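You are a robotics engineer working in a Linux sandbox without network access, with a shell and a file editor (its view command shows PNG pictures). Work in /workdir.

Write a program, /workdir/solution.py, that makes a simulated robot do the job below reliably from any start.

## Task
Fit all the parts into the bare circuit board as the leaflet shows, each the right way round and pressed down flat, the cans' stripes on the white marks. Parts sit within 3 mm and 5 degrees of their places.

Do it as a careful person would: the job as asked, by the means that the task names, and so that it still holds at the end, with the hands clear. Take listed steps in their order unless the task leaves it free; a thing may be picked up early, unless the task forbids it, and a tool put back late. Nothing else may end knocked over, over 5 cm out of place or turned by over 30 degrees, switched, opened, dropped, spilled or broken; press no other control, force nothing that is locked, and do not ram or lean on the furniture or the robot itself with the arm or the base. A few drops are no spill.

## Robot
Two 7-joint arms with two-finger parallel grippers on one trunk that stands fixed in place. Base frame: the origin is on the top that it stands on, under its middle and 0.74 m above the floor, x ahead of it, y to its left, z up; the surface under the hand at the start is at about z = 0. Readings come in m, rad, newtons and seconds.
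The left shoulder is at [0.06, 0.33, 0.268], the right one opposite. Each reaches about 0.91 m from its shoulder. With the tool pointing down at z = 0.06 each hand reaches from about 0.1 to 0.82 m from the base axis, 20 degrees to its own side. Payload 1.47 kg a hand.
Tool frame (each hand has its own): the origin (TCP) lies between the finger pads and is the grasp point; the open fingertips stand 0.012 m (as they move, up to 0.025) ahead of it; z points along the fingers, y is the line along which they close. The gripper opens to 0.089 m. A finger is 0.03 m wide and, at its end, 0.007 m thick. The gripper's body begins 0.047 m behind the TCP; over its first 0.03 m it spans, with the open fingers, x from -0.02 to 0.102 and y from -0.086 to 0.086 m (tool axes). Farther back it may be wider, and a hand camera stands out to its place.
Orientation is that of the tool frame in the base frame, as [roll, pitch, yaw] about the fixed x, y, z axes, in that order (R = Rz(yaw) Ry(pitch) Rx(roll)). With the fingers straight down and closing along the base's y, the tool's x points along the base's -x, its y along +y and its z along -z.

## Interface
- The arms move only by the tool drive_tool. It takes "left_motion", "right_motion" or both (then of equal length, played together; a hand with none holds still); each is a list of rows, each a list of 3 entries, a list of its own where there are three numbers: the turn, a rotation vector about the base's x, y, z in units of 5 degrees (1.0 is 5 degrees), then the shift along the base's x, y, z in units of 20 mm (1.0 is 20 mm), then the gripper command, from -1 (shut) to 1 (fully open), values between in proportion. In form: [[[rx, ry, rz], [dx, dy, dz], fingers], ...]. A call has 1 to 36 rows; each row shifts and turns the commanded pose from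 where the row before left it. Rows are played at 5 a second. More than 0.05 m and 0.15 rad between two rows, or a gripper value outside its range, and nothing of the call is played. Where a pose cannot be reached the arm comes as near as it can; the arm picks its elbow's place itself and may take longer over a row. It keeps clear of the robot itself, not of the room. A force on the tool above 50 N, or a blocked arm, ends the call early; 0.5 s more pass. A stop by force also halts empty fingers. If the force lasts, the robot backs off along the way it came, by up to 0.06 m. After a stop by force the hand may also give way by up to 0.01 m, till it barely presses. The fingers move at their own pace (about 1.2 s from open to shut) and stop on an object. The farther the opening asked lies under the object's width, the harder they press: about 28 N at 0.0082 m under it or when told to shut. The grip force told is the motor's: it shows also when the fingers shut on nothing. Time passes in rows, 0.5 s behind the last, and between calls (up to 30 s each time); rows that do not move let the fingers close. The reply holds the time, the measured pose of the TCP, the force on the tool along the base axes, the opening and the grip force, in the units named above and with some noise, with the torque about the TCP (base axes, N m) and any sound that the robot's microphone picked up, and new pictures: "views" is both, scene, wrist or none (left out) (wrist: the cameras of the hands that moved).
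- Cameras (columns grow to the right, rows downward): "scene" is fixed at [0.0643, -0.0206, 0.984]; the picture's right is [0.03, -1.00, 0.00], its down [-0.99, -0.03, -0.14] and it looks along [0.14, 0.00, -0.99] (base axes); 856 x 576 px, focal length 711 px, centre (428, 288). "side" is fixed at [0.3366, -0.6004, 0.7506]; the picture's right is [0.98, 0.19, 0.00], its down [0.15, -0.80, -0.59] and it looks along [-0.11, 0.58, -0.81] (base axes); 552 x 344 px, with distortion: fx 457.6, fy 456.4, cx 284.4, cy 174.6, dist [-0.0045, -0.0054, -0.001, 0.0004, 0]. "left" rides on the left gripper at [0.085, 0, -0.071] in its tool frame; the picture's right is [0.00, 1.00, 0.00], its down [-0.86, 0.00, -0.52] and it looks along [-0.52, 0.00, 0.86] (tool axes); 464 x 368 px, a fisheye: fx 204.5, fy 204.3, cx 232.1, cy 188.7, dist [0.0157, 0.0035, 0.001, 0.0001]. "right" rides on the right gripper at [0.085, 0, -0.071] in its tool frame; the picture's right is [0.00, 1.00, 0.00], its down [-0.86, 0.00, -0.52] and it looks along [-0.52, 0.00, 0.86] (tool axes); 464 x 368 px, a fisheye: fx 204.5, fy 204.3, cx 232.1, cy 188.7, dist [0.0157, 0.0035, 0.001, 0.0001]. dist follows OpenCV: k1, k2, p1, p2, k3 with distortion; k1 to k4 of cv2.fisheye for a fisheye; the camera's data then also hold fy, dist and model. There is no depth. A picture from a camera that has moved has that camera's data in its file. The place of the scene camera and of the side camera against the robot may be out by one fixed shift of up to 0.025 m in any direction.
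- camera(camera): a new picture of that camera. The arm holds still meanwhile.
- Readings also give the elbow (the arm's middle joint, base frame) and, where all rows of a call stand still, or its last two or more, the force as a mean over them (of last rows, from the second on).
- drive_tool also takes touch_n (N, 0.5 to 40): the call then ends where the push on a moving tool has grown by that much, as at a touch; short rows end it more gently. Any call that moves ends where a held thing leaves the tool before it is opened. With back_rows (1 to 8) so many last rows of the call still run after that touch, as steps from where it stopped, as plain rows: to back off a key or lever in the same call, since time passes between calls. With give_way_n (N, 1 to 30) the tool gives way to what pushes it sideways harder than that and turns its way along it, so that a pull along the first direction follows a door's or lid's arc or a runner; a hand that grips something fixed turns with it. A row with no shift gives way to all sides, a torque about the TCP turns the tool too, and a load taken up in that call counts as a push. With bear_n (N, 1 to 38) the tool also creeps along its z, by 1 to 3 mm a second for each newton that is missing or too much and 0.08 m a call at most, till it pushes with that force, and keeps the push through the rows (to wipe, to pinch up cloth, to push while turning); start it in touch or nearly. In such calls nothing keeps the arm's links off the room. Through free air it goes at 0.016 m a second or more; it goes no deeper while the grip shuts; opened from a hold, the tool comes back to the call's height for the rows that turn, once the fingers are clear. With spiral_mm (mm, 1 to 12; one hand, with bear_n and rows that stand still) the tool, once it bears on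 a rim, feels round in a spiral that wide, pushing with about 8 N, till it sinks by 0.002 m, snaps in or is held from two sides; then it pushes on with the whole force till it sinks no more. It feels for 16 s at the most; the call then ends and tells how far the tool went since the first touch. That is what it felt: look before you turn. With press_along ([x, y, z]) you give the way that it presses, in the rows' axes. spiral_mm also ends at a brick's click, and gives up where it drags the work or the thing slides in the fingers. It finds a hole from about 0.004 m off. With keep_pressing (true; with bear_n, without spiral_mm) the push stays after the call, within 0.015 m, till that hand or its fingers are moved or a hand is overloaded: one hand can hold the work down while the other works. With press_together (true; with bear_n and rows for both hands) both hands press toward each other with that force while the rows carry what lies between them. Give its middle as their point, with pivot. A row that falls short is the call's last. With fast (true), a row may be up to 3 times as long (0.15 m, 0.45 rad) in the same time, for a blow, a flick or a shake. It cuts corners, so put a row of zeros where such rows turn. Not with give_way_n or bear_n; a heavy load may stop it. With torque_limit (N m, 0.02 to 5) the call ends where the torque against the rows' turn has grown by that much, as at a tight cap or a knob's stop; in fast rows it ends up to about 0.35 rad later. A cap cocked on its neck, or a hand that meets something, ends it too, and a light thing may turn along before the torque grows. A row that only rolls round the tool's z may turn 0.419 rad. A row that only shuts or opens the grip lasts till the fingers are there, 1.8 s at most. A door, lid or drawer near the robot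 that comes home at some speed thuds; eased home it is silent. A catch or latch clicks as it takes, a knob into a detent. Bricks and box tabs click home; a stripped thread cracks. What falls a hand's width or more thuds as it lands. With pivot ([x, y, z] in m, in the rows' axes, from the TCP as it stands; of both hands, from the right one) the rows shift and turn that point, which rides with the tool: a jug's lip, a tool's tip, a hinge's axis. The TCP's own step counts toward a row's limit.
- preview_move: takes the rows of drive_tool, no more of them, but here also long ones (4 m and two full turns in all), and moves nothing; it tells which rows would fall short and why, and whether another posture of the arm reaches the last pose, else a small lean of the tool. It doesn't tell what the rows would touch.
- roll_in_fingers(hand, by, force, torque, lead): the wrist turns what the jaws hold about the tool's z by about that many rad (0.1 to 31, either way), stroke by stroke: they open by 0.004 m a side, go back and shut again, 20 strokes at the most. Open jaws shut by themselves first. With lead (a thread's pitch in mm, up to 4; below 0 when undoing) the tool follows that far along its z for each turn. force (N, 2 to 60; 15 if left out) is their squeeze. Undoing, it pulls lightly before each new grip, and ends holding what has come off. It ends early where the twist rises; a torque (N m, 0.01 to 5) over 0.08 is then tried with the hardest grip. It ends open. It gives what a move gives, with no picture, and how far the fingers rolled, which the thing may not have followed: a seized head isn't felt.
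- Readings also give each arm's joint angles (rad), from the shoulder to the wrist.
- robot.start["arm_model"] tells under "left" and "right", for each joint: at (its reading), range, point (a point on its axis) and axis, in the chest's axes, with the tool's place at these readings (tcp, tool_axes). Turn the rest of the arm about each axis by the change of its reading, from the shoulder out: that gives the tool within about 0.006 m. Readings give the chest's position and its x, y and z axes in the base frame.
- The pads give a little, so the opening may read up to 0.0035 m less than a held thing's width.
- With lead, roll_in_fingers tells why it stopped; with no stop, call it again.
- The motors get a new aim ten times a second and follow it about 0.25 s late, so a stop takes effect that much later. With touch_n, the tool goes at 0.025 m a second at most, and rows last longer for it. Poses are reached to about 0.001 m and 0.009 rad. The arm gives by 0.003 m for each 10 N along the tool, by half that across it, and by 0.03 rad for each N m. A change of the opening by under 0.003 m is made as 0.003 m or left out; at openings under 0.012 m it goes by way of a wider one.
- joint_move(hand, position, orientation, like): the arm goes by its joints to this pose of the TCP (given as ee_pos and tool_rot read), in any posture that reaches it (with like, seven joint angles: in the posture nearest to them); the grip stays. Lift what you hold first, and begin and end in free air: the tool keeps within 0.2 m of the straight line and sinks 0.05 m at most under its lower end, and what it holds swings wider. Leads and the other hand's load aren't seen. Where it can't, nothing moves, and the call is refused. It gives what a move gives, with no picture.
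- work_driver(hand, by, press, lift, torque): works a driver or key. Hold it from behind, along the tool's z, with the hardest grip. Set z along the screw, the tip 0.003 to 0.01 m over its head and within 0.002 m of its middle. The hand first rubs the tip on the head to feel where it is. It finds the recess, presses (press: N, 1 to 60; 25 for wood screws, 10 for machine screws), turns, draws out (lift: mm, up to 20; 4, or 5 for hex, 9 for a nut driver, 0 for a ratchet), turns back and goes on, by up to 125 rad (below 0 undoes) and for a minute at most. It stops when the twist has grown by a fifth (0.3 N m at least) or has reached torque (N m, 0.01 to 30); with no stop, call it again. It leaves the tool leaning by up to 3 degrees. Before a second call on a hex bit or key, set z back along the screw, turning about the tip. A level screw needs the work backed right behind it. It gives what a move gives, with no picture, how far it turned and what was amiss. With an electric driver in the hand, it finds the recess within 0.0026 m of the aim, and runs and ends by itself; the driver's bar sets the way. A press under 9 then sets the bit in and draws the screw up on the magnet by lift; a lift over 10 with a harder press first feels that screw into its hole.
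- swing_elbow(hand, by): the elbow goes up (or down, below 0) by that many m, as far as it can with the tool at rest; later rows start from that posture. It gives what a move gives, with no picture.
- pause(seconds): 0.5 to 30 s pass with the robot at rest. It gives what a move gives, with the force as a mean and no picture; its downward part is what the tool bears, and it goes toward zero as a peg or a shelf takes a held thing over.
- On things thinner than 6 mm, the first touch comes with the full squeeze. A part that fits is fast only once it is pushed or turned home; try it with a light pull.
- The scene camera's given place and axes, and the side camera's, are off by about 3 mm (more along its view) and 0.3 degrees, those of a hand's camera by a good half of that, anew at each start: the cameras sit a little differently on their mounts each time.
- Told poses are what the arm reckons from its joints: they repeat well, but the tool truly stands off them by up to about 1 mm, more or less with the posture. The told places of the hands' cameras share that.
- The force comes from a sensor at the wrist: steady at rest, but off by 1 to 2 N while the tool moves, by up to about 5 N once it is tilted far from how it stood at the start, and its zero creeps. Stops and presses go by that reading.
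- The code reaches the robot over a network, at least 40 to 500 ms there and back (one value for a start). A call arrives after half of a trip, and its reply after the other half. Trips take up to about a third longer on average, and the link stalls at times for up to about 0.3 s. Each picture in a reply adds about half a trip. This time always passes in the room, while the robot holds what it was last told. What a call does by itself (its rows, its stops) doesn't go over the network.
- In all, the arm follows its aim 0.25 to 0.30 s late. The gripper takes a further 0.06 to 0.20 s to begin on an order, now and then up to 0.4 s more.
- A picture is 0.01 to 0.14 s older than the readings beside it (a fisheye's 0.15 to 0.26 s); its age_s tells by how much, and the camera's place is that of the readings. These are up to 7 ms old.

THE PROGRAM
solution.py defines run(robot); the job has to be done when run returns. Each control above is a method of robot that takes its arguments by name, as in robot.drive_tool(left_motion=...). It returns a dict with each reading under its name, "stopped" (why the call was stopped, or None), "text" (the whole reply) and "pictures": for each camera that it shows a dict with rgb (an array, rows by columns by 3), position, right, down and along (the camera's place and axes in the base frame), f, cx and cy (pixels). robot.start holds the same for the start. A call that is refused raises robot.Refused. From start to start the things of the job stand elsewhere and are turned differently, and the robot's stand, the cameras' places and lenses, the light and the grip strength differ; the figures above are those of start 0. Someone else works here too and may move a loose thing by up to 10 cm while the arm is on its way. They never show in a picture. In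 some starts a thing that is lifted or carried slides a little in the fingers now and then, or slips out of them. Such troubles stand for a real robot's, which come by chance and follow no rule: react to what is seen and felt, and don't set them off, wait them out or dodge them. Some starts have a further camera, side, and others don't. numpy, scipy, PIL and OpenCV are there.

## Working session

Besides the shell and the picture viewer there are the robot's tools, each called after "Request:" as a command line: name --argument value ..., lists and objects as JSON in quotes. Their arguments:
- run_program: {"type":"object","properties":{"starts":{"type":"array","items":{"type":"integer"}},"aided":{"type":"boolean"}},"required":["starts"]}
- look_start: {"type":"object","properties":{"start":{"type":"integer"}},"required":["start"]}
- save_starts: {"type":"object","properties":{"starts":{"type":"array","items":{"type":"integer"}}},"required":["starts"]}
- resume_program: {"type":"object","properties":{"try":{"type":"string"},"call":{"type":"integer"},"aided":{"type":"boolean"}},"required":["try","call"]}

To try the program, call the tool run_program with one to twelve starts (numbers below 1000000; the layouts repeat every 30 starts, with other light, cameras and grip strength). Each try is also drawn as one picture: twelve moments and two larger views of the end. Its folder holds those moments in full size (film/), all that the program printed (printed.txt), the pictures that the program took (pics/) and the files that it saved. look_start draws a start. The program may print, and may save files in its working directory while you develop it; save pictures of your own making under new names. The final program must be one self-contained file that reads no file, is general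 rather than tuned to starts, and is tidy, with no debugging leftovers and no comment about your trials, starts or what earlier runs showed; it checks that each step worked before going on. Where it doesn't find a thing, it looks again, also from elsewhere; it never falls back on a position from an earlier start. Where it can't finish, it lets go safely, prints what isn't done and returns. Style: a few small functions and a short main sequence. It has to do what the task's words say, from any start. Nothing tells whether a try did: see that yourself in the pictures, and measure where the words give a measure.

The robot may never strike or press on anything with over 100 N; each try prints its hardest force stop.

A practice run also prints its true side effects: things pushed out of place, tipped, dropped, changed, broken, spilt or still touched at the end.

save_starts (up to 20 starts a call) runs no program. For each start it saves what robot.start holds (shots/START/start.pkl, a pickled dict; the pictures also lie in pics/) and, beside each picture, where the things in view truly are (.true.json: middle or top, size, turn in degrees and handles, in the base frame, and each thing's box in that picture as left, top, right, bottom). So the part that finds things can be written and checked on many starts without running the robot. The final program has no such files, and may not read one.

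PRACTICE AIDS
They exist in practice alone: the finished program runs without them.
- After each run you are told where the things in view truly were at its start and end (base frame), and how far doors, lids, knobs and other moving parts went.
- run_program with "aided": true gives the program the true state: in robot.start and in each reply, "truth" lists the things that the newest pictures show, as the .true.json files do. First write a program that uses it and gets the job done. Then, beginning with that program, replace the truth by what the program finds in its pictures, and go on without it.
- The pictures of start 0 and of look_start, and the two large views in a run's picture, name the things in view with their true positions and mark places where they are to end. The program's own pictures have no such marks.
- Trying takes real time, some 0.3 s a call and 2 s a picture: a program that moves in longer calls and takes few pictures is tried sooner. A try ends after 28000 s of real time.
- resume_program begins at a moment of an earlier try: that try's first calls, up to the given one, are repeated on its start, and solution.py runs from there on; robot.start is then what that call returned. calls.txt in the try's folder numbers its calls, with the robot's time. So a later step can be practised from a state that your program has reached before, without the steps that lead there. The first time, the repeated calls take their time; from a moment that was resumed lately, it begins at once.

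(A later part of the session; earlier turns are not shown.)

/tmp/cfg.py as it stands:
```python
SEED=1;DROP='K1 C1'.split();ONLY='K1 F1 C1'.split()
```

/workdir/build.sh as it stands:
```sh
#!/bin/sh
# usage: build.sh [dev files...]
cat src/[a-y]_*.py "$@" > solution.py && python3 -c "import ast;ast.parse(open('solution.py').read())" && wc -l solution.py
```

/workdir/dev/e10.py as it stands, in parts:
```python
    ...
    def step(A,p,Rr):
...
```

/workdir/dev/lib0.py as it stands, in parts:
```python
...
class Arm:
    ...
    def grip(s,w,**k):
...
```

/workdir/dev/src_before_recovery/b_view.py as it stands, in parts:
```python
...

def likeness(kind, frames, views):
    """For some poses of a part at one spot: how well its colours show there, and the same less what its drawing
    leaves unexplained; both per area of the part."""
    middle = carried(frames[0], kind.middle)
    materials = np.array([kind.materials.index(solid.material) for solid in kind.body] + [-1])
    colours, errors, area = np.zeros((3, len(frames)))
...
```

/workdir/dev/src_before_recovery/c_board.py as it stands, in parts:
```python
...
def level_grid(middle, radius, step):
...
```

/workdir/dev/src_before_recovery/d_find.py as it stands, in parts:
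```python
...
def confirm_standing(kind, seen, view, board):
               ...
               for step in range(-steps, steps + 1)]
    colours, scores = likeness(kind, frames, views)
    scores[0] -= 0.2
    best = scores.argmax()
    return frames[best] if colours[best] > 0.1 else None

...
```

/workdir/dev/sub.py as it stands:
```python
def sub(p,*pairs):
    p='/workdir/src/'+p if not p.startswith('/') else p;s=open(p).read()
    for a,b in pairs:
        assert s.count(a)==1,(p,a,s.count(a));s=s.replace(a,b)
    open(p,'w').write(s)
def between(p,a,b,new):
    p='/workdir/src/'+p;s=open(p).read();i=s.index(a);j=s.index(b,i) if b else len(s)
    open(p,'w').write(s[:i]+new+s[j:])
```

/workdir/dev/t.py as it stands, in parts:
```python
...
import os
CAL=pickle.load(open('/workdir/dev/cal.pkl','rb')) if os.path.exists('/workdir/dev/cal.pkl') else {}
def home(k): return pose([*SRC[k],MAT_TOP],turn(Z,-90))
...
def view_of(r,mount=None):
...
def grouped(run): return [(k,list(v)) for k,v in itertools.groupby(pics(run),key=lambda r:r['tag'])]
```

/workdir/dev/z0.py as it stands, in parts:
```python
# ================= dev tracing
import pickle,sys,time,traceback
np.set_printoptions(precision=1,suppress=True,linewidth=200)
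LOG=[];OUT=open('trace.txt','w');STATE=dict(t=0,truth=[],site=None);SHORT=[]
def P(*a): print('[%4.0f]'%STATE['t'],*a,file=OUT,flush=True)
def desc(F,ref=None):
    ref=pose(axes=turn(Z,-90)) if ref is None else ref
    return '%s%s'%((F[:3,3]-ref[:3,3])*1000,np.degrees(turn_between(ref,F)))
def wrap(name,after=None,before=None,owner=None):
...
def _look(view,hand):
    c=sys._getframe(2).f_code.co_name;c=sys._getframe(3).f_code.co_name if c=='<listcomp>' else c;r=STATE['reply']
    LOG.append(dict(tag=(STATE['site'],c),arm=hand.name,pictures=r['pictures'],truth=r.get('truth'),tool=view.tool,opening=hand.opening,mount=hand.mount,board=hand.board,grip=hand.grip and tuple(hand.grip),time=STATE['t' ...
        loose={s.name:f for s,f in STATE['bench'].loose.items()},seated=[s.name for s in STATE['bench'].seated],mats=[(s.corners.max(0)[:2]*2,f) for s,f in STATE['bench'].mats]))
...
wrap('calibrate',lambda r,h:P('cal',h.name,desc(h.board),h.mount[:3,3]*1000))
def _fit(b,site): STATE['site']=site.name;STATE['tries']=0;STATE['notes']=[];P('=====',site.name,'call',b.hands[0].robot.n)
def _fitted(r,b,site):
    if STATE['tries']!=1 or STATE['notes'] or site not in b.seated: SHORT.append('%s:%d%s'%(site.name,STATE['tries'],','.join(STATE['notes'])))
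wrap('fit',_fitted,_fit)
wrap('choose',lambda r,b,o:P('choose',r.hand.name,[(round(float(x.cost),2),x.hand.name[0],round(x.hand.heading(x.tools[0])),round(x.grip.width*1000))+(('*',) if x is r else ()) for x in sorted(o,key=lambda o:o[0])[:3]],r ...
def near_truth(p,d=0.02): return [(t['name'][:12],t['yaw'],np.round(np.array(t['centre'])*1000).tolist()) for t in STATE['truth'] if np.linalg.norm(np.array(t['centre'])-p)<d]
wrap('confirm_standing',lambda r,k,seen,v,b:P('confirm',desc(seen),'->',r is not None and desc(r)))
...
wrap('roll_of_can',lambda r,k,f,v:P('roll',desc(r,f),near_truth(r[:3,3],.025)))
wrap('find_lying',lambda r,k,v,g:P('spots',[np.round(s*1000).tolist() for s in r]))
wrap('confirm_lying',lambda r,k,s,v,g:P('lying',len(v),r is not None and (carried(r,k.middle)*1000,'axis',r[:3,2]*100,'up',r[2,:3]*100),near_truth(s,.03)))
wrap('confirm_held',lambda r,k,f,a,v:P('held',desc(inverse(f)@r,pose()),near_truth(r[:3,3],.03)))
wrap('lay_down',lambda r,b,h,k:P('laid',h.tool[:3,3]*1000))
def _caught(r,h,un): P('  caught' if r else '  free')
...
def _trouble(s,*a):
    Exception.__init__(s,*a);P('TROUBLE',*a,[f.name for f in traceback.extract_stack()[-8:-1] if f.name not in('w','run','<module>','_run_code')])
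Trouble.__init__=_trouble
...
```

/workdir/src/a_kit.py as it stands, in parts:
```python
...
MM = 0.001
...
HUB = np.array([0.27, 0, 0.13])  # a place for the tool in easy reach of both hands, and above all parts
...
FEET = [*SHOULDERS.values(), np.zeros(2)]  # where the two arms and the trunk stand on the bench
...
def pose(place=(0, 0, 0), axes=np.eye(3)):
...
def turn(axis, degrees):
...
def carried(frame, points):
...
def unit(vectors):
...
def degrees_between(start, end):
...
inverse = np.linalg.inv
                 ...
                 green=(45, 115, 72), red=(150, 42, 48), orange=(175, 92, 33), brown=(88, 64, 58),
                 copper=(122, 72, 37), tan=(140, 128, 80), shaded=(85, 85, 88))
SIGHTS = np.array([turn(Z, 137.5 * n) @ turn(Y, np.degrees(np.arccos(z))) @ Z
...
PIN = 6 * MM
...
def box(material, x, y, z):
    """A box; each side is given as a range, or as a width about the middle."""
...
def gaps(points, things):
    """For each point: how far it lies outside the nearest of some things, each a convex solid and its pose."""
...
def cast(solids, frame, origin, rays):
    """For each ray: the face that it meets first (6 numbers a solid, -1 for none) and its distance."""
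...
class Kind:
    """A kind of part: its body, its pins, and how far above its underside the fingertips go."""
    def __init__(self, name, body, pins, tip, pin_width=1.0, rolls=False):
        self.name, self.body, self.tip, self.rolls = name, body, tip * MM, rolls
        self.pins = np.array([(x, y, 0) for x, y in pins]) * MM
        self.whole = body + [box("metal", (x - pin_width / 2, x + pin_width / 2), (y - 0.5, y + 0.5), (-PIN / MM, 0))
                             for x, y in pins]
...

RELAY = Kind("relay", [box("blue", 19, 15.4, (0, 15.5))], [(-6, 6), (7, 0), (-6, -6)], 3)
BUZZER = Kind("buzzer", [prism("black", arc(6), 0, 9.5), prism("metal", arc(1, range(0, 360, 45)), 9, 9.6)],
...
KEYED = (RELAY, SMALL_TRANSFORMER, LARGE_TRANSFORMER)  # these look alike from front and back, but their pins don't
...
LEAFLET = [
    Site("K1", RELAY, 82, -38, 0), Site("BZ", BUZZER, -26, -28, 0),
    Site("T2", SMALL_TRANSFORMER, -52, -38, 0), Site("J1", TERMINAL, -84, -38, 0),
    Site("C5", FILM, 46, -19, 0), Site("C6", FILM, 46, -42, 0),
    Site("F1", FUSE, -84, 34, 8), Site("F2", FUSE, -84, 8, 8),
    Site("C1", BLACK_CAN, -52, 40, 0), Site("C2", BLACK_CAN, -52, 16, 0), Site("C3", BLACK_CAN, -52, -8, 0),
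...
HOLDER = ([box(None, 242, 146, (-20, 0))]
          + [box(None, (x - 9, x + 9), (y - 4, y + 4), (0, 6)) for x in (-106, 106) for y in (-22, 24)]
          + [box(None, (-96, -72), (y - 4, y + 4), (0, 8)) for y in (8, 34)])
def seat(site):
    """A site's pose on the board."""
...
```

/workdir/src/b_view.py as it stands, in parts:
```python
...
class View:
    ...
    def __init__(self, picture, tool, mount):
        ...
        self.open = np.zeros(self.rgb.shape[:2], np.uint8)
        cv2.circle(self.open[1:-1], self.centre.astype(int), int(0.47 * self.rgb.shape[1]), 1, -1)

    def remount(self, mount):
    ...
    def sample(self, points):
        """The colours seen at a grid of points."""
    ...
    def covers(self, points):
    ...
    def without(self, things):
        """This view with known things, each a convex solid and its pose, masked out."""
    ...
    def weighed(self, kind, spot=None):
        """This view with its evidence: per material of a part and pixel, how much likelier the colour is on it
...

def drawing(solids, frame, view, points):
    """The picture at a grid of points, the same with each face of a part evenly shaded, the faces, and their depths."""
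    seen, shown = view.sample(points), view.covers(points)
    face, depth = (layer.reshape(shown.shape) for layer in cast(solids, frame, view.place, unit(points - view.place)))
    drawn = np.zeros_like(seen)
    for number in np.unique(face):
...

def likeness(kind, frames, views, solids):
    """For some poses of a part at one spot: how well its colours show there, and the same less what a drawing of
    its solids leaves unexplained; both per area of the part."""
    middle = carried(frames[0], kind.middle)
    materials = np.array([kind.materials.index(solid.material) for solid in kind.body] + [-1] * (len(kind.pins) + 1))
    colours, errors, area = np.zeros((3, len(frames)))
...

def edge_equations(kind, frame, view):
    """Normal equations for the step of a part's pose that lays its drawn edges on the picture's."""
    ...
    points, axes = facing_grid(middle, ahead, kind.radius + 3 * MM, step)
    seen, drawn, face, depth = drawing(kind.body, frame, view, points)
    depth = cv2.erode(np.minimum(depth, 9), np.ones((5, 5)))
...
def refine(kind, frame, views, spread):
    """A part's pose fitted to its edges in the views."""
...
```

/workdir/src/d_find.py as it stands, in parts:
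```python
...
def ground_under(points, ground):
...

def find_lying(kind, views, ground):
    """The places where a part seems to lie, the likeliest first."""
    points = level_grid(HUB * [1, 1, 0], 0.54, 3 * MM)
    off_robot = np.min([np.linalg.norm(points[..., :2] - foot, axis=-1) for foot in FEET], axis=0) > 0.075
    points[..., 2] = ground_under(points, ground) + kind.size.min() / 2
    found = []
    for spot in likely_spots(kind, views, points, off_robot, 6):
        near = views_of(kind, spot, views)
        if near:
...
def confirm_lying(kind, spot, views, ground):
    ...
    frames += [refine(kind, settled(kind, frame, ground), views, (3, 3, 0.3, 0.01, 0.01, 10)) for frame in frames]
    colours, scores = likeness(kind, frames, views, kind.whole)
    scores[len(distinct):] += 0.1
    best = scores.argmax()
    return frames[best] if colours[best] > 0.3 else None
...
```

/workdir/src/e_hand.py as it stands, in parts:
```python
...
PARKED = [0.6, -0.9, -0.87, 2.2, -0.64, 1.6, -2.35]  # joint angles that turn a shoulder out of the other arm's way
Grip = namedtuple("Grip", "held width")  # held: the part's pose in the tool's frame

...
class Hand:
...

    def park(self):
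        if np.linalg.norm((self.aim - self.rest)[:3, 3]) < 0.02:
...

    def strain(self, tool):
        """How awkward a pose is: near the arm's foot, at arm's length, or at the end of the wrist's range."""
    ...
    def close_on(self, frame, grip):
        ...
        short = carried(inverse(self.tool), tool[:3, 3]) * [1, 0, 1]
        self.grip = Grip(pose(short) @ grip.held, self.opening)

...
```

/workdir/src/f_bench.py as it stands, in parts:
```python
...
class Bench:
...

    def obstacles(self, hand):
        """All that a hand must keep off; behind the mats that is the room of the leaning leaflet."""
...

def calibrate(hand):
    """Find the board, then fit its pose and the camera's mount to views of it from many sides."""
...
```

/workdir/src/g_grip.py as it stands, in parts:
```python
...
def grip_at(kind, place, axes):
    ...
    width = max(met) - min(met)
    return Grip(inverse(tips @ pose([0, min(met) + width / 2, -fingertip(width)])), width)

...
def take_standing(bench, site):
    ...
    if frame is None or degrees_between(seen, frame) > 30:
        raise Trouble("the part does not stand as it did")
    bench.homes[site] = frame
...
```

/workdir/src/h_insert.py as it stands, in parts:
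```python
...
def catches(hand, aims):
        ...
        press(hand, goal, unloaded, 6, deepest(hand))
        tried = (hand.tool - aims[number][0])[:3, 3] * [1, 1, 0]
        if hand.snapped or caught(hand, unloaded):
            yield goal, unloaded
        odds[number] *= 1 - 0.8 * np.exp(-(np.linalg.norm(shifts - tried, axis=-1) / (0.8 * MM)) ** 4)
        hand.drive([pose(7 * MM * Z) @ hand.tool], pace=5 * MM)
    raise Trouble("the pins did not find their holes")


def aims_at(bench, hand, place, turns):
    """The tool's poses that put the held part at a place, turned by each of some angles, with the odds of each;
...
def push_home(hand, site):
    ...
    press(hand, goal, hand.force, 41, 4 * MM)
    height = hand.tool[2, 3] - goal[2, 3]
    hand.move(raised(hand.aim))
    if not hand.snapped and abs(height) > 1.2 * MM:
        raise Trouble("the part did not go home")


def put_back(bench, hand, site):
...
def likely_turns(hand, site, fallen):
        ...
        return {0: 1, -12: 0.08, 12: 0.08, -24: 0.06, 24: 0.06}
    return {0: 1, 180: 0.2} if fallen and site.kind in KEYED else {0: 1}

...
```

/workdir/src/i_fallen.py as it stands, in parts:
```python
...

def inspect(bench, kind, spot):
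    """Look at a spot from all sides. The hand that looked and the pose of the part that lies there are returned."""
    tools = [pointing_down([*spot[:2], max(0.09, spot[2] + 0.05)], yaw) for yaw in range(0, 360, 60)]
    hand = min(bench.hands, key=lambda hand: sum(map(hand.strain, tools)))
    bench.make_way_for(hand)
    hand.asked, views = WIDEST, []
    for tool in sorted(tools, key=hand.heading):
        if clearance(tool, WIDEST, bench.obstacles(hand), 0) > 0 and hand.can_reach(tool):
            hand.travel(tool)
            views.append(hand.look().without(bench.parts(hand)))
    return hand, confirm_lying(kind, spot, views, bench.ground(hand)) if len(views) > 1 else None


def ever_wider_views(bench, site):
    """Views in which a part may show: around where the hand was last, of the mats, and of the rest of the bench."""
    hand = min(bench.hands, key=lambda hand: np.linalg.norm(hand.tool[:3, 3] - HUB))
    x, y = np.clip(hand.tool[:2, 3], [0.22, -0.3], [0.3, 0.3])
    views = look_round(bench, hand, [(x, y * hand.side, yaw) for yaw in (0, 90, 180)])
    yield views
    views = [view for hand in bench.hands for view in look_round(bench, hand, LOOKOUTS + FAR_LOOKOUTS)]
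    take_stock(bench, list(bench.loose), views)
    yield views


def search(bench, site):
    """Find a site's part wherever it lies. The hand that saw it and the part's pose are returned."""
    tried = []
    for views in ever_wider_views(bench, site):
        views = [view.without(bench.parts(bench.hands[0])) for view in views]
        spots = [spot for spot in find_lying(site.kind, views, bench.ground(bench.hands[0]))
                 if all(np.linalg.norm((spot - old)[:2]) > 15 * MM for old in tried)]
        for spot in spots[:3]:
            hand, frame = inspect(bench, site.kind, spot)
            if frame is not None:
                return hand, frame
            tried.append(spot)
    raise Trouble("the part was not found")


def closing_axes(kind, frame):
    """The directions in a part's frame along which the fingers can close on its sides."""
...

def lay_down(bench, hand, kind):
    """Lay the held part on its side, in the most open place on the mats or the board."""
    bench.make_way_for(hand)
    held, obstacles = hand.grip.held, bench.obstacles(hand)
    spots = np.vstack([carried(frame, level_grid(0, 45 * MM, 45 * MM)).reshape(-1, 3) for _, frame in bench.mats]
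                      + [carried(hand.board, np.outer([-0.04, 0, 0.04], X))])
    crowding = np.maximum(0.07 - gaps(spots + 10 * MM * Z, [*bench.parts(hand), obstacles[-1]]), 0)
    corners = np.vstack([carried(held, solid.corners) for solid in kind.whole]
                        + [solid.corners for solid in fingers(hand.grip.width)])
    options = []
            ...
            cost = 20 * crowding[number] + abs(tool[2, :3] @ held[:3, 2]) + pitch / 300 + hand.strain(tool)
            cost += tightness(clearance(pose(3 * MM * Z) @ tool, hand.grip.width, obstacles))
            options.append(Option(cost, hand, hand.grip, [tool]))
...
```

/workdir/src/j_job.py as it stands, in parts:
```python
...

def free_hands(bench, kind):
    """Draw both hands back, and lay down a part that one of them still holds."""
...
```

View /workdir/v/a.png

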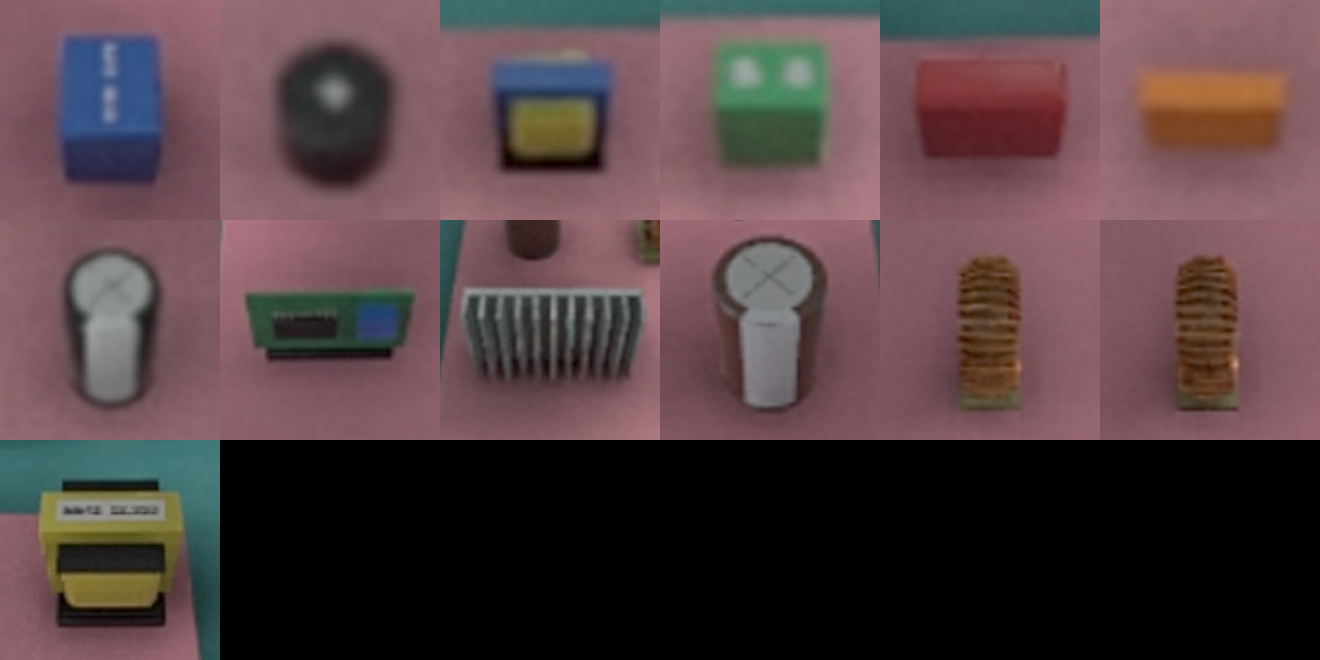

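```bash
cd /workdir && cp -r src dev/src_ctx3 && cat > /tmp/ed.py <<'EOF'
import sys;sys.path.insert(0,'/workdir/dev')
from sub import *
sub('a_kit.py',
('''shaded=(85, 85, 88))''','''shaded=(85, 85, 88), lettering=(105, 130, 180))'''),
('''RELAY = Kind("relay", [box("blue", 19, 15.4, (0, 15.5))], [(-6, 6), (7, 0), (-6, -6)], 3)''',
'''RELAY = Kind("relay", [box("blue", 19, 15.4, (0, 15.5)), box("lettering", 13, 2, (15, 15.6))],
             [(-6, 6), (7, 0), (-6, -6)], 3)'''),
('''        self.pins = np.array([(x, y, 0) for x, y in pins]) * MM
''','''        self.pins, self.pin_width = np.array([(x, y, 0) for x, y in pins]) * MM, pin_width * MM
'''))
sub('b_view.py',
('''        cv2.circle(self.open[1:-1], self.centre.astype(int), int(0.47 * self.rgb.shape[1]), 1, -1)
''','''        above_gripper = self.open[1:int(0.85 * len(self.open))]
        cv2.circle(above_gripper, self.centre.astype(int), int(0.47 * self.rgb.shape[1]), 1, -1)
'''),
('''def edge_equations(''','''def pin_marks(kind, frame, views, floor):
    """How well the views show thin lines where a part's pins would be seen above a floor; negative if they don't."""
    total = 0
    for view, pin in itertools.product(views, kind.pins):
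        line = carried(frame, pin - np.outer(np.linspace(0.25, 0.9, 5) * PIN, Z))
        rays = line - view.place
        shown = (cast(kind.body, frame, view.place, rays)[1] > 1) & view.covers(line) & (line[:, 2] > floor)
        if shown.any():
            across = unit(np.cross(frame[:3, 2], rays[0]))
            flank = round(2.5 + abs(across @ frame[:3, 0]) * kind.pin_width / MM)
            offsets = np.outer(np.arange(-flank - 2, flank + 3) * 0.5 * MM, across)
            profile = view.sample(line[shown, None] + offsets).mean(0)
            middle = profile[flank:-flank]
            ridge = ((middle - profile[:5]) * (middle - profile[-5:])).mean(-1).max()
            total += shown.mean() * (np.log1p(max(ridge, 0) / 20) - 0.7)
    return total / len(views) / len(kind.pins)


def edge_equations('''))
EOF
python3 /tmp/ed.py && cat > /tmp/a.py <<'EOF'
exec(open('/workdir/dev/t.py').read())
groups=grouped('027_start1')
def ground_of(r): return [(box(None,2000,2000,(-30,0)),pose())]+[(box(None,*(s/MM),(-14,0)),f) for s,f in r['mats']]+[(s,r['board']) for s in HOLDER]
for gi,p in((6,(.199,-.223,.021)),(8,(.208,-.11,.034)),(10,(.2064,-.11,.034)),(13,(.246,.004,.03))):
    rs=groups[gi][1];kind=RELAY;spot=np.array(p);ground=ground_of(rs[0])
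    views=[view_of(r).weighed(kind,spot) for r in rs];t=time.time()
    distinct=[]
    for frame in lie_at(kind, middle_of(kind, spot, views), views, 60)[0]:
        if len(distinct) < 8 and all(degrees_between(frame, other) > 30 for other in distinct): distinct.append(frame)
    frames = [refine(kind, frame, views, (3, 3, 3, 10, 10, 10)) for frame in distinct]
    frames += [refine(kind, settled(kind, frame, ground), views, (3, 3, 0.3, 0.01, 0.01, 10)) for frame in frames]
    colours, scores = likeness(kind, frames, views, kind.body)
    print(gi,[(t['yaw'],t.get('tilt')) for t in rs[-1]['truth'] if 'relay' in t['name']],time.time()-t)
    for i in np.argsort(-scores)[:10]:
        f=frames[i];print('  ',i,'%.2f %.2f pins %.2f'%(colours[i],scores[i],pin_marks(kind,f,views,ground_under(spot,ground))),carried(f,kind.middle)*1000,'z',f[:3,2],'x',f[:3,0])
EOF
python3 /tmp/a.py
```

```text
6 [(-90.0, 0)] 6.110108852386475
   0 0.93 -0.95 pins 0.00 [ 198.48 -222.67   22.04] z [0.01 0.02 1.  ] x [ 0.    1.   -0.02]
   4 0.93 -0.95 pins 0.00 [ 198.51 -222.69   22.07] z [0.01 0.02 1.  ] x [-0.   -1.    0.02]
   12 0.92 -0.97 pins 0.00 [ 198.53 -222.61   22.  ] z [0. 0. 1.] x [-0. -1.  0.]
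   8 0.92 -0.97 pins 0.00 [ 198.53 -222.61   22.  ] z [0. 0. 1.] x [ 0.  1. -0.]
   1 0.88 -1.19 pins -0.32 [ 198.45 -222.66   21.78] z [-0.01 -0.02 -1.  ] x [ 0.    1.   -0.02]
   2 0.88 -1.19 pins -0.02 [ 198.46 -222.67   21.8 ] z [-0.   -0.02 -1.  ] x [-0.   -1.    0.02]
   10 0.88 -1.20 pins 0.00 [ 198.47 -222.6    21.81] z [-0. -0. -1.] x [-0. -1.  0.]
   9 0.88 -1.20 pins -0.33 [ 198.46 -222.6    21.81] z [-0. -0. -1.] x [ 0.  1. -0.]
   3 0.88 -1.20 pins -0.51 [ 198.53 -222.68   21.86] z [ 1. -0. -0.] x [ 0.    1.   -0.02]
   6 0.88 -1.20 pins -0.52 [ 198.51 -222.67   21.86] z [ 1. -0. -0.] x [-0.   -1.    0.03]
8 [(90.0, 6)] 9.564749956130981
   0 1.03 -2.29 pins -0.00 [ 207.14 -109.65   35.21] z [-0.01  0.1   0.99] x [-0.01  0.99 -0.1 ]
   1 1.03 -2.29 pins 0.02 [ 207.14 -109.62   35.21] z [-0.01  0.1   0.99] x [ 0.01 -0.99  0.1 ]
   9 1.01 -2.41 pins 0.08 [ 207.12 -109.32   35.24] z [-0.  0.  1.] x [ 0.01 -1.    0.  ]
   8 1.01 -2.41 pins -0.04 [ 207.12 -109.32   35.24] z [-0.  0.  1.] x [-0.01  1.   -0.  ]
   3 0.93 -2.57 pins -0.15 [ 207.15 -109.66   35.05] z [ 0.01 -0.11 -0.99] x [ 0.01 -0.99  0.11]
   2 0.93 -2.57 pins -0.12 [ 207.14 -109.66   35.05] z [ 0.01 -0.11 -0.99] x [-0.01  0.99 -0.11]
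   7 0.91 -2.59 pins -0.30 [ 207.08 -109.66   35.11] z [-1.   -0.01 -0.01] x [-0.01  0.99 -0.11]
   4 0.91 -2.59 pins -0.25 [ 207.21 -109.66   35.12] z [1.   0.01 0.01] x [ 0.01 -0.99  0.11]
   6 0.91 -2.59 pins -0.34 [ 207.2  -109.66   35.13] z [1.   0.01 0.01] x [-0.01  0.99 -0.11]
   11 0.93 -2.84 pins -0.03 [ 206.9  -109.24   33.8 ] z [ 0. -0. -1.] x [ 0.01 -1.    0.  ]
10 [(90.0, 7)] 9.459410667419434
   1 1.05 -2.63 pins 0.03 [ 206.38 -109.81   35.33] z [-0.09  0.1   0.99] x [ 0.01 -0.99  0.1 ]
   0 1.05 -2.63 pins 0.00 [ 206.4  -109.84   35.33] z [-0.09  0.1   0.99] x [-0.01  0.99 -0.1 ]
   9 1.01 -2.87 pins 0.09 [ 205.95 -109.53   35.33] z [-0.  0.  1.] x [ 0.02 -1.    0.  ]
   8 1.01 -2.87 pins -0.04 [ 205.95 -109.53   35.33] z [-0.  0.  1.] x [-0.02  1.   -0.  ]
   3 0.95 -2.92 pins -0.19 [ 206.4  -109.87   35.18] z [ 0.09 -0.11 -0.99] x [ 0.01 -0.99  0.11]
   2 0.95 -2.93 pins -0.08 [ 206.41 -109.88   35.17] z [ 0.09 -0.11 -0.99] x [-0.01  0.99 -0.11]
   6 0.94 -2.94 pins -0.35 [ 206.35 -109.89   35.25] z [-1.   -0.02 -0.09] x [ 0.01 -0.99  0.11]
   5 0.94 -2.94 pins -0.38 [ 206.34 -109.88   35.24] z [-1.   -0.02 -0.09] x [-0.01  0.99 -0.11]
   7 0.93 -2.95 pins -0.23 [ 206.45 -109.87   35.26] z [1.   0.02 0.09] x [ 0.01 -0.99  0.11]
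   4 0.93 -2.95 pins -0.16 [ 206.46 -109.88   35.26] z [1.   0.02 0.09] x [-0.01  0.99 -0.11]
13 [(180.0, 180)] 7.79479193687439
   0 1.05 -4.46 pins 0.31 [244.42   1.51  27.93] z [ 0.02 -0.04 -1.  ] x [-1.    0.01 -0.02]
   1 1.05 -4.46 pins -0.07 [244.4    1.5   27.92] z [ 0.02 -0.05 -1.  ] x [ 1.   -0.    0.02]
   2 1.04 -4.46 pins -0.34 [244.4    1.58  28.01] z [ 0.01  1.   -0.04] x [ 1.   -0.01  0.02]
   5 1.04 -4.46 pins -0.04 [244.39   1.46  28.01] z [-0.01 -1.    0.05] x [ 1.   -0.01  0.02]
   3 1.04 -4.46 pins -0.41 [244.39   1.58  28.  ] z [ 0.01  1.   -0.05] x [-1.    0.   -0.02]
   4 1.04 -4.46 pins 0.05 [244.38   1.45  28.01] z [-0.   -1.    0.05] x [-1.    0.   -0.02]
   8 1.05 -4.47 pins 0.45 [244.28   1.77  28.13] z [ 0. -0. -1.] x [-1.    0.01 -0.  ]
   9 1.05 -4.47 pins -0.02 [244.28   1.77  28.13] z [ 0. -0. -1.] x [ 1.   -0.01  0.  ]
   10 1.04 -4.48 pins -0.35 [244.27   1.84  28.17] z [ 0.01  1.   -0.  ] x [ 1.   -0.01  0.  ]
   11 1.04 -4.48 pins -0.42 [244.27   1.84  28.17] z [ 0.01  1.   -0.  ] x [-1.    0.01 -0.  ]
```

```bash
cd /workdir && grep -n -A3 -B6 '^\[1439\] TROUBLE' runs/027_start1/trace.txt | cut -c1-330; grep -c . runs/027_start1/calls.txt; awk '$0 ~ /14[23][0-9]\.[0-9]/' runs/027_start1/calls.txt | cut -c1-300 | tail -12; grep PREVIEW runs/027_start1/trace.txt | cut -c1-330 | head -12
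```

```text
121-[1420]   free
122-[1426]  press 6  [-2.2 -0.6 -4.1][-0.2 -0.2 -0. ] 0.3/1 -2.2/0 -4.1/0
123-[1428]   free
124-[1430] TROUBLE the pins did not find their holes ['_run', 'fit', 'fetch_and_insert', 'insert', 'catches']
125-[1430] PREVIEW right hand would fall short: row 8, 9 (row 8: the arm would meet the robot's body; short by 0.0 m and 0.716 rad; no clear posture reaches the last pose from here; it does with the tool turned by [0.14, 0.0, 0.227] rad about the base axes)
126-[1430] choose right [(0.7, 'r', 244, 19), (0.7, 'r', 150, 19, '*'), (0.7, 'r', 242, 19)] 0.7
127:[1439] TROUBLE the right hand did not get where it was sent ['fit', 'free_hands', 'lay_down', '_drop_travel', 'travel', 'move']
128-[1439] PREVIEW right hand would fall short: row 4, 5 (row 4: the arm would meet the robot's body; short by 0.0 m and 0.716 rad; no clear posture reaches the last pose from here; it does with the tool turned by [0.14, 0.0, 0.227] rad about the base axes)
129-[1439] choose right [(0.7, 'r', 244, 19), (0.7, 'r', 150, 19, '*'), (0.7, 'r', 242, 19)] 0.7
130-[1456] laid [ 244.2 -160.8  130.1]
1939
861 1420.4 s drive_tool
862 1421.6 s drive_tool
863 1422.7 s drive_tool
864 1423.8 s drive_tool
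865 1424.9 s drive_tool
866 1426.0 s drive_tool
867 1427.4 s drive_tool
868 1428.5 s drive_tool
869 1429.7 s drive_tool
870 1431.4 s preview_move
871 1431.7 s preview_move
872 1438.8 s drive_tool
[ 179] PREVIEW left hand would fall short: row 7, 8, 9 (row 7: joint 1 at its end (1 is at the shoulder); short by 0.109 m and 0.0 rad; another posture of the arm reaches the last pose)
[ 500] PREVIEW left hand would fall short: row 9 (row 9: joint 1 at its end (1 is at the shoulder); short by 0.021 m and 0.0 rad; another posture of the arm reaches the last pose)
[ 500] PREVIEW left hand would fall short: row 9 (row 9: joint 1 at its end (1 is at the shoulder); short by 0.024 m and 0.0 rad; another posture of the arm reaches the last pose)
[ 500] PREVIEW left hand would fall short: row 9 (row 9: joint 1 at its end (1 is at the shoulder); short by 0.027 m and 0.0 rad; another posture of the arm reaches the last pose)
[ 500] PREVIEW left hand would fall short: row 5 (row 5: joint 1 at its end (1 is at the shoulder); short by 0.028 m and 0.0 rad; another posture of the arm reaches the last pose)
[ 500] PREVIEW left hand would fall short: row 5 (row 5: joint 1 at its end (1 is at the shoulder); short by 0.027 m and 0.0 rad; another posture of the arm reaches the last pose)
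[ 500] PREVIEW left hand would fall short: row 5 (row 5: joint 1, 7 at its end (1 is at the shoulder); short by 0.023 m and 0.0 rad; another posture of the arm reaches the last pose)
[1430] PREVIEW right hand would fall short: row 8, 9 (row 8: the arm would meet the robot's body; short by 0.0 m and 0.716 rad; no clear posture reaches the last pose from here; it does with the tool turned by [0.14, 0.0, 0.227] rad about the base axes)
[1439] PREVIEW right hand would fall short: row 4, 5 (row 4: the arm would meet the robot's body; short by 0.0 m and 0.716 rad; no clear posture reaches the last pose from here; it does with the tool turned by [0.14, 0.0, 0.227] rad about the base axes)
[2157] PREVIEW left hand would fall short: row 8, 9 (row 8: the arm would meet the robot's body; short by 0.0 m and 0.733 rad; no clear posture reaches the last pose from here; it does with the tool turned by [-0.14, 0.0, -0.227] rad about the base axes)
[2164] PREVIEW left hand would fall short: row 4, 5 (row 4: the arm would meet the robot's body; short by 0.0 m and 0.716 rad; no clear posture reaches the last pose from here; it does with the tool turned by [-0.14, 0.0, -0.227] rad about the base axes)
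[2164] PREVIEW left hand would fall short: row 4, 5 (row 4: the arm would meet the robot's body; short by 0.0 m and 0.471 rad; another posture of the arm reaches the last pose)
```

```bash
cd /workdir && cat > /tmp/ed.py <<'EOF'
import sys;sys.path.insert(0,'/workdir/dev')
from sub import *
sub('d_find.py',
('''def find_lying(kind, views, ground):
    """The places where a part seems to lie, the likeliest first."""
    points = level_grid(HUB * [1, 1, 0], 0.54, 3 * MM)
    off_robot = np.min([np.linalg.norm(points[..., :2] - foot, axis=-1) for foot in FEET], axis=0) > 0.075
    points[..., 2] = ground_under(points, ground) + kind.size.min() / 2
    found = []
    for spot in likely_spots(kind, views, points, off_robot, 6):
''','''def find_lying(kind, views, ground, leaflet):
    """The places between the robot and the leaflet where a part seems to lie, the likeliest first."""
    points = level_grid(HUB * [1, 1, 0], 0.54, 3 * MM)
    off_robot = np.min([np.linalg.norm(points[..., :2] - foot, axis=-1) for foot in FEET], axis=0) > 0.075
    allowed = off_robot & (points[..., 0] > 0.04) & (gaps(points, [leaflet]) > 0)
    points[..., 2] = ground_under(points, ground) + kind.size.min() / 2
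    found = []
    for spot in likely_spots(kind, views, points, allowed, 6):
'''),
('''    colours, scores = likeness(kind, frames, views, kind.whole)
    scores[len(distinct):] += 0.1
''','''    colours, scores = likeness(kind, frames, views)
    scores += [0.5 * pin_marks(kind, frame, views, ground_under(spot, ground)) for frame in frames]
    scores[len(distinct):] += 0.1
'''),
('''likeness(kind, frames, views, kind.body)''','''likeness(kind, frames, views)'''))
sub('b_view.py',
('''def likeness(kind, frames, views, solids):
    """For some poses of a part at one spot: how well its colours show there, and the same less what a drawing of
    its solids leaves unexplained; both per area of the part."""''','''def likeness(kind, frames, views):
    """For some poses of a part at one spot: how well its colours show there, and the same less what a drawing of
    it leaves unexplained; both per area of the part."""'''),
(''' for solid in kind.body] + [-1] * (len(kind.pins) + 1))''',''' for solid in kind.body] + [-1])'''),
('''drawing(solids, frame, view, points)
            colours''','''drawing(kind, frame, view, points)
            colours'''),
('''def drawing(solids, frame, view, points):''','''def drawing(kind, frame, view, points):'''),
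('''    face, depth = (layer.reshape(shown.shape) for layer in cast(solids, frame, view.place, unit(points - view.place)))
''','''    rays = unit(points - view.place)
    face, depth = (layer.reshape(shown.shape) for layer in cast(kind.body, frame, view.place, rays))
'''),
('''drawing(kind.body, frame, view, points)''','''drawing(kind, frame, view, points)'''))
sub('e_hand.py',
('''Grip = namedtuple("Grip", "held width")''','''Grip = namedtuple("Grip", "kind held width")'''),
('''        self.grip = Grip(pose(short) @ grip.held, self.opening)''','''        self.grip = Grip(grip.kind, pose(short) @ grip.held, self.opening)'''))
between('e_hand.py','    def park(self):','    def strain(','''    def parked(self):
        return np.linalg.norm((self.tool - self.rest)[:3, 3]) < 0.02

    def park(self):
        """Go out of the other arm's way; by the joints where the arm has wound itself up."""
        if self.parked():
            return
        with contextlib.suppress(Trouble):
            self.travel(self.rest, hub=[0.30, 0.17 * self.side, 0.27])
        if np.abs(self.joints - PARKED).max() > 0.35:
            self.drive([pose(max(0.27 - self.tool[2, 3], 0) * Z) @ self.tool])
            angles = Rotation.from_matrix(self.rest[:3, :3]).as_euler("xyz")
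            with contextlib.suppress(self.robot.Refused):
                self.read(self.robot.joint_move(hand=self.name, position=self.rest[:3, 3].tolist(),
                                                orientation=angles.tolist(), like=PARKED))
                self.aim = self.tool
        if not self.parked():
            raise Trouble(f"the {self.name} hand could not be parked")

''')
between('f_bench.py','    def obstacles(self, hand):','def calibrate','''    def leaflet(self, hand):
        """The room behind the mats and the board, where the leaflet leans."""
        edge = max(carried(frame, solid.corners)[:, 0].max() for solid, frame in self.ground(hand)[1:])
        return box(None, (0, 300), 1000, (-100, 320)), pose((edge + 0.03) * X, turn(Y, 30))

    def obstacles(self, hand):
        return [*self.parts(hand), *self.ground(hand), self.leaflet(hand)]

    def known(self, hand):
        """What stands out of the ground and could be taken for a part that is sought."""
        return self.parts(hand) + [(solid, hand.board) for solid in HOLDER[1:]]


''')
sub('g_grip.py',
('''    return Grip(inverse(tips''','''    return Grip(kind, inverse(tips'''),
('''        raise Trouble("the part does not stand as it did")''','''        take_stock(bench, list(bench.loose), [view for hand in bench.hands for view in look_round(bench, hand, LOOKOUTS)])
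        raise Trouble("the part does not stand as it did")'''))
sub('h_insert.py',
('''        tried = (hand.tool - aims[number][0])[:3, 3] * [1, 1, 0]
        if hand.snapped or caught(hand, unloaded):
            yield goal, unloaded
        odds[number] *= 1 - 0.8 * np.exp(-(np.linalg.norm(shifts - tried, axis=-1) / (0.8 * MM)) ** 4)
        hand.drive([pose(7 * MM * Z) @ hand.tool], pace=5 * MM)
''','''        tried = (hand.tool - aims[number][0])[:3, 3]
        if hand.snapped or caught(hand, unloaded):
            yield goal, unloaded
            odds[number] *= 0.1
        odds[number] *= 1 - 0.8 * np.exp(-(np.linalg.norm((shifts - tried)[..., :2], axis=-1) / (0.8 * MM)) ** 4)
        hand.drive([pose(7 * MM * Z) @ hand.tool], pace=5 * MM)
        if tried[2] < 0.3 * PIN and attempt > 1:
            raise Trouble("no pins were felt under the part")
'''),
('''        height = hand.tool[2, 3]
        press(hand, goal, unloaded, 41, deepest(hand))
        sunk = hand.tool[2, 3] < max(height - 1 * MM, goal[2, 3] + 3 * MM)
        if hand.snapped or (sunk and caught(hand, unloaded)):
            break
''','''        sunk = max(hand.tool[2, 3] - 0.8 * MM, goal[2, 3] + 3 * MM)
        press(hand, goal, unloaded, 21, deepest(hand))
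        wrong_way_round = site.kind in KEYED and hand.tool[2, 3] > sunk
        if not wrong_way_round:
            press(hand, goal, unloaded, 41, deepest(hand))
        if hand.snapped or (hand.tool[2, 3] < sunk and caught(hand, unloaded)):
            break
'''),
('''{0: 1, 180: 0.2} if''','''{0: 1, 180: 0.5} if'''))
between('i_fallen.py','def inspect(','def closing_axes','''def inspect(bench, kind, spot):
    """Look at a spot from all sides. The hand that looked and the pose of the part that lies there are returned."""
    tools = [pointing_down([*spot[:2], max(0.09, spot[2] + 0.05)], yaw) for yaw in range(0, 360, 60)]
    for hand in sorted(bench.hands, key=lambda hand: sum(map(hand.strain, tools))):
        bench.make_way_for(hand)
        hand.asked, views = WIDEST, []
        for tool in sorted(tools, key=hand.heading):
            if clearance(tool, WIDEST, bench.obstacles(hand), 0) > 0 and hand.can_reach(tool):
                hand.travel(tool)
                views.append(hand.look().without(bench.known(hand)))
        if len(views) > 2:
            return hand, confirm_lying(kind, spot, views, bench.ground(hand))
    return None, None


def ever_wider_views(bench):
    """Views in which a part may show: around where a hand was last, and then of the whole bench."""
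    hand = min(bench.hands, key=lambda hand: np.linalg.norm(hand.tool[:3, 3] - HUB))
    x, y = np.clip(hand.tool[:2, 3], [0.22, -0.3], [0.3, 0.3])
    yield look_round(bench, hand, [(x, y * hand.side, yaw) for yaw in (0, 90, 180)])
    yield [view for hand in bench.hands for view in look_round(bench, hand, LOOKOUTS + FAR_LOOKOUTS)]


def search(bench, site):
    """Find a site's part wherever it lies. The hand that saw it and the part's pose are returned."""
    any_hand, tried = bench.hands[0], []
    for views in ever_wider_views(bench):
        views = [view.without(bench.known(any_hand)) for view in views]
        spots = [spot for spot in find_lying(site.kind, views, bench.ground(any_hand), bench.leaflet(any_hand))
                 if all(np.linalg.norm((spot - old)[:2]) > 15 * MM for old in tried)]
        for spot in spots[:3]:
            hand, frame = inspect(bench, site.kind, spot)
            if frame is not None:
                return hand, frame
            tried.append(spot)
    raise Trouble("the part was not found")


''')
sub('i_fallen.py',
('''def lay_down(bench, hand, kind):''','''def lay_down(bench, hand):'''),
('''    held, obstacles = hand.grip.held, bench.obstacles(hand)''','''    (kind, held, width), obstacles = hand.grip, bench.obstacles(hand)'''),
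('''obstacles[-1]]), 0)''','''bench.leaflet(hand)]), 0)'''),
('''fingers(hand.grip.width)])''','''fingers(width)])'''),
('''tool, hand.grip.width, obstacles))''','''tool, width, obstacles))'''))
between('j_job.py','def free_hands',None,'''def free_hands(bench):
    """Draw both hands back, and lay down a part that one of them still holds."""
    for hand in bench.hands:
        if not hand.grip and hand.tool[2, 3] < HUB[2] - 0.01:
            hand.drive([raised(hand.aim)])
    for hand in bench.hands:
        if hand.grip:
            lay_down(bench, hand)


def clear_away(bench):
    """Let go safely of what is still held, and park both hands."""
    for hand in sorted(bench.hands, key=lambda hand: bool(hand.grip)):
        if hand.grip:
            hand.drive([pose(-hand.aim[2, 3] * Z) @ hand.aim], pace=3 * MM, touch_n=5)
            let_go(hand)
        hand.park()


def fit(bench, site):
    """Fetch a site's part from its mat, or from wherever it has got to, and seat it."""
    if site in bench.loose:
        insert(bench, take_standing(bench, site), site, fallen=False)
    else:
        hand, frame = search(bench, site)
        place = hand.board @ seat(site)
        if np.linalg.norm((frame - place)[:3, 3]) > 1.5 * MM or degrees_between(frame, place) > 8:
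            insert(bench, take_lying(bench, site, hand, frame), site, fallen=True)
    bench.seated.append(site)


def persist(bench, title, tries, step, *arguments):
    """Do a step, afresh after each trouble, and tell whether it was done."""
    for attempt in range(tries):
        try:
            free_hands(bench)
            if attempt % 3 == 2:
                clear_away(bench)
            step(bench, *arguments)
            return True
        except (Trouble, bench.hands[0].robot.Refused) as trouble:
            print(f"{title}: {trouble}")
    return False


def run(robot):
    bench = Bench(robot)
    if persist(bench, "survey", 3, survey):
        for site in LEAFLET:
            persist(bench, f"{site.kind.name} {site.name}", 10, fit, site)
    persist(bench, "clearing away", 2, clear_away)
    missing = [f"{site.kind.name} {site.name}" for site in LEAFLET if site not in bench.seated]
    print("Not fitted: " + ", ".join(missing) if missing else "All parts are fitted.")
''')
sub('/workdir/dev/z0.py',
('''def _fit(b,site): STATE['site']=site.name;STATE['tries']=0;STATE['notes']=[];P('=====',site.name,'call',b.hands[0].robot.n)
def _fitted(r,b,site):
    if STATE['tries']!=1 or STATE['notes'] or site not in b.seated: SHORT.append('%s:%d%s'%(site.name,STATE['tries'],','.join(STATE['notes'])))
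wrap('fit',_fitted,_fit)''','''def _fit(b,title,*a): STATE['site']=title.split()[-1];STATE['tries']=0;STATE['notes']=[];P('=====',title,'call',b.hands[0].robot.n)
def _fitted(r,b,title,*a):
    if STATE['tries']>1 or STATE['notes'] or not r: SHORT.append('%s:%d%s'%(STATE['site'],STATE['tries'],','.join(STATE['notes'])))
wrap('persist',_fitted,_fit)'''),
("lambda r,k,v,g:P('spots'","lambda r,k,v,g,l:P('spots'"),
("lambda r,b,h,k:P('laid'","lambda r,b,h:P('laid'"),
("(t['name'][:12],t['yaw'],","(t['name'][:12],t['yaw'],t.get('tilt'),"),
("'axis',r[:3,2]*100,'up',r[2,:3]*100)","'z',r[:3,2]*100,'x',r[:3,0]*100)"),
("grip=hand.grip and tuple(hand.grip)","grip=hand.grip and tuple(hand.grip)[1:]"),
("Exception.__init__(s,*a);P('TROUBLE',*a,","Exception.__init__(s,*a);P('TROUBLE',*a,[desc(h.tool,h.aim) for h in STATE['bench'].hands if 'sent' in a[0] and h.name in a[0]],"),
)
EOF
python3 /tmp/ed.py
cat > dev/zdrop.py <<'EOF'
# dev only: let chosen parts go in mid-carry
_travel=Hand.travel;DONE=set();RNG=None
def _drop_travel(self,goal,hub=HUB):
    global RNG
    if RNG is None: RNG=np.random.default_rng(SEED+int(abs(self.robot.start['left_ee_pos'][0])*1e4))
    if self.grip and STATE['site'] in DROP and STATE['site'] not in DONE:
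        DONE.add(STATE['site']);rows=self.rows(self.route(self.aim,goal,hub)[:-1],40*MM,8);k=int(RNG.integers(min(3,len(rows)-2),len(rows)-1))
        rows=[[a,b,c if i<k else (self.opening+.008)/WIDEST*2-1] for i,(a,b,c) in enumerate(rows)][:k+3]
        for i in range(0,len(rows),36): self.read(self.robot.drive_tool(**{self.name+'_motion':rows[i:i+36]}))
        self.aim=self.tool;self.grip=None;P('DROPPED at',self.tool[:3,3]*1000);STATE['notes'].append('drop')
        raise Trouble('forced drop')
    return _travel(self,goal,hub)
Hand.travel=_drop_travel
def _look_only(b,s):
    if s in b.loose: insert(b,take_standing(b,s),s,False)
    h,f=search(b,s);b.loose[s]=f
if ONLY:
    def _run(robot):
        b=Bench(robot);persist(b,'survey',1,survey)
        names=ONLY if isinstance(ONLY[0],str) else ONLY[int(abs(robot.start['left_ee_pos'][0])*1e4)%len(ONLY)].copy()
        for s in LEAFLET:
            if s.name in names: persist(b,s.name,TRIES,_look_only if LOOK else fit,s)
EOF
python3 - <<'EOF'
import pickle
for n in range(1,10): print(n,pickle.load(open('/workdir/shots/%d/start.pkl'%n,'rb'))['left_ee_pos'],end='; ')
EOF
```

```text
1 [0.4722, 0.2499, 0.248]; 2 [0.4437, 0.2943, 0.2466]; 3 [0.351, 0.1745, 0.3525]; 4 [0.3463, 0.1828, 0.3422]; 5 [0.39, 0.2489, 0.3199]; 6 [0.3783, 0.2668, 0.3538]; 7 [0.4336, 0.2977, 0.2713]; 8 [0.4045, 0.2251, 0.267]; 9 [0.3903, 0.2493, 0.2985]; 
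```

```bash
cd /workdir && python3 - <<'EOF'
import sys;sys.path.insert(0,'/workdir/dev')
from sub import *
s=open('dev/zdrop.py').read()
i=s.index('if ONLY:')
s=s[:i]+'''def _run(robot):
    global DROP
    DROP=PLAN[round(robot.start['left_ee_pos'][0]*1e4)].split()
    b=Bench(robot);persist(b,'survey',1,survey)
    for s in LEAFLET:
        if s.name in DROP or ALL: persist(b,s.name,TRIES,_look_only if LOOK else fit,s)
    if ALL: persist(b,'clear',2,clear_away)
'''
open('dev/zdrop.py','w').write(s)
open('dev/plan.py','w').write('''import pickle,sys
# usage: plan.py "SEED=1;..." start:names ...
plan={round(pickle.load(open('/workdir/shots/%d/start.pkl'%(int(a.split(':')[0])%30),'rb'))['left_ee_pos'][0]*1e4):a.split(':')[1] for a in sys.argv[2:]}
open('/tmp/cfg.py','w').write(sys.argv[1]+'\\nPLAN=%r\\n'%plan)
''')
EOF
python3 dev/plan.py "SEED=1;LOOK=1;ALL=0;TRIES=2" "4:K1 T2 C5 C1 Q1 L1" "5:BZ J1 F1 U1 C4 T1" "6:K1 J1 C6 C2 U1 L1" "8:BZ T2 F2 Q2 C4 T1" && ./build.sh dev/z0.py /tmp/cfg.py dev/zdrop.py
```

```text
1506 solution.py
```

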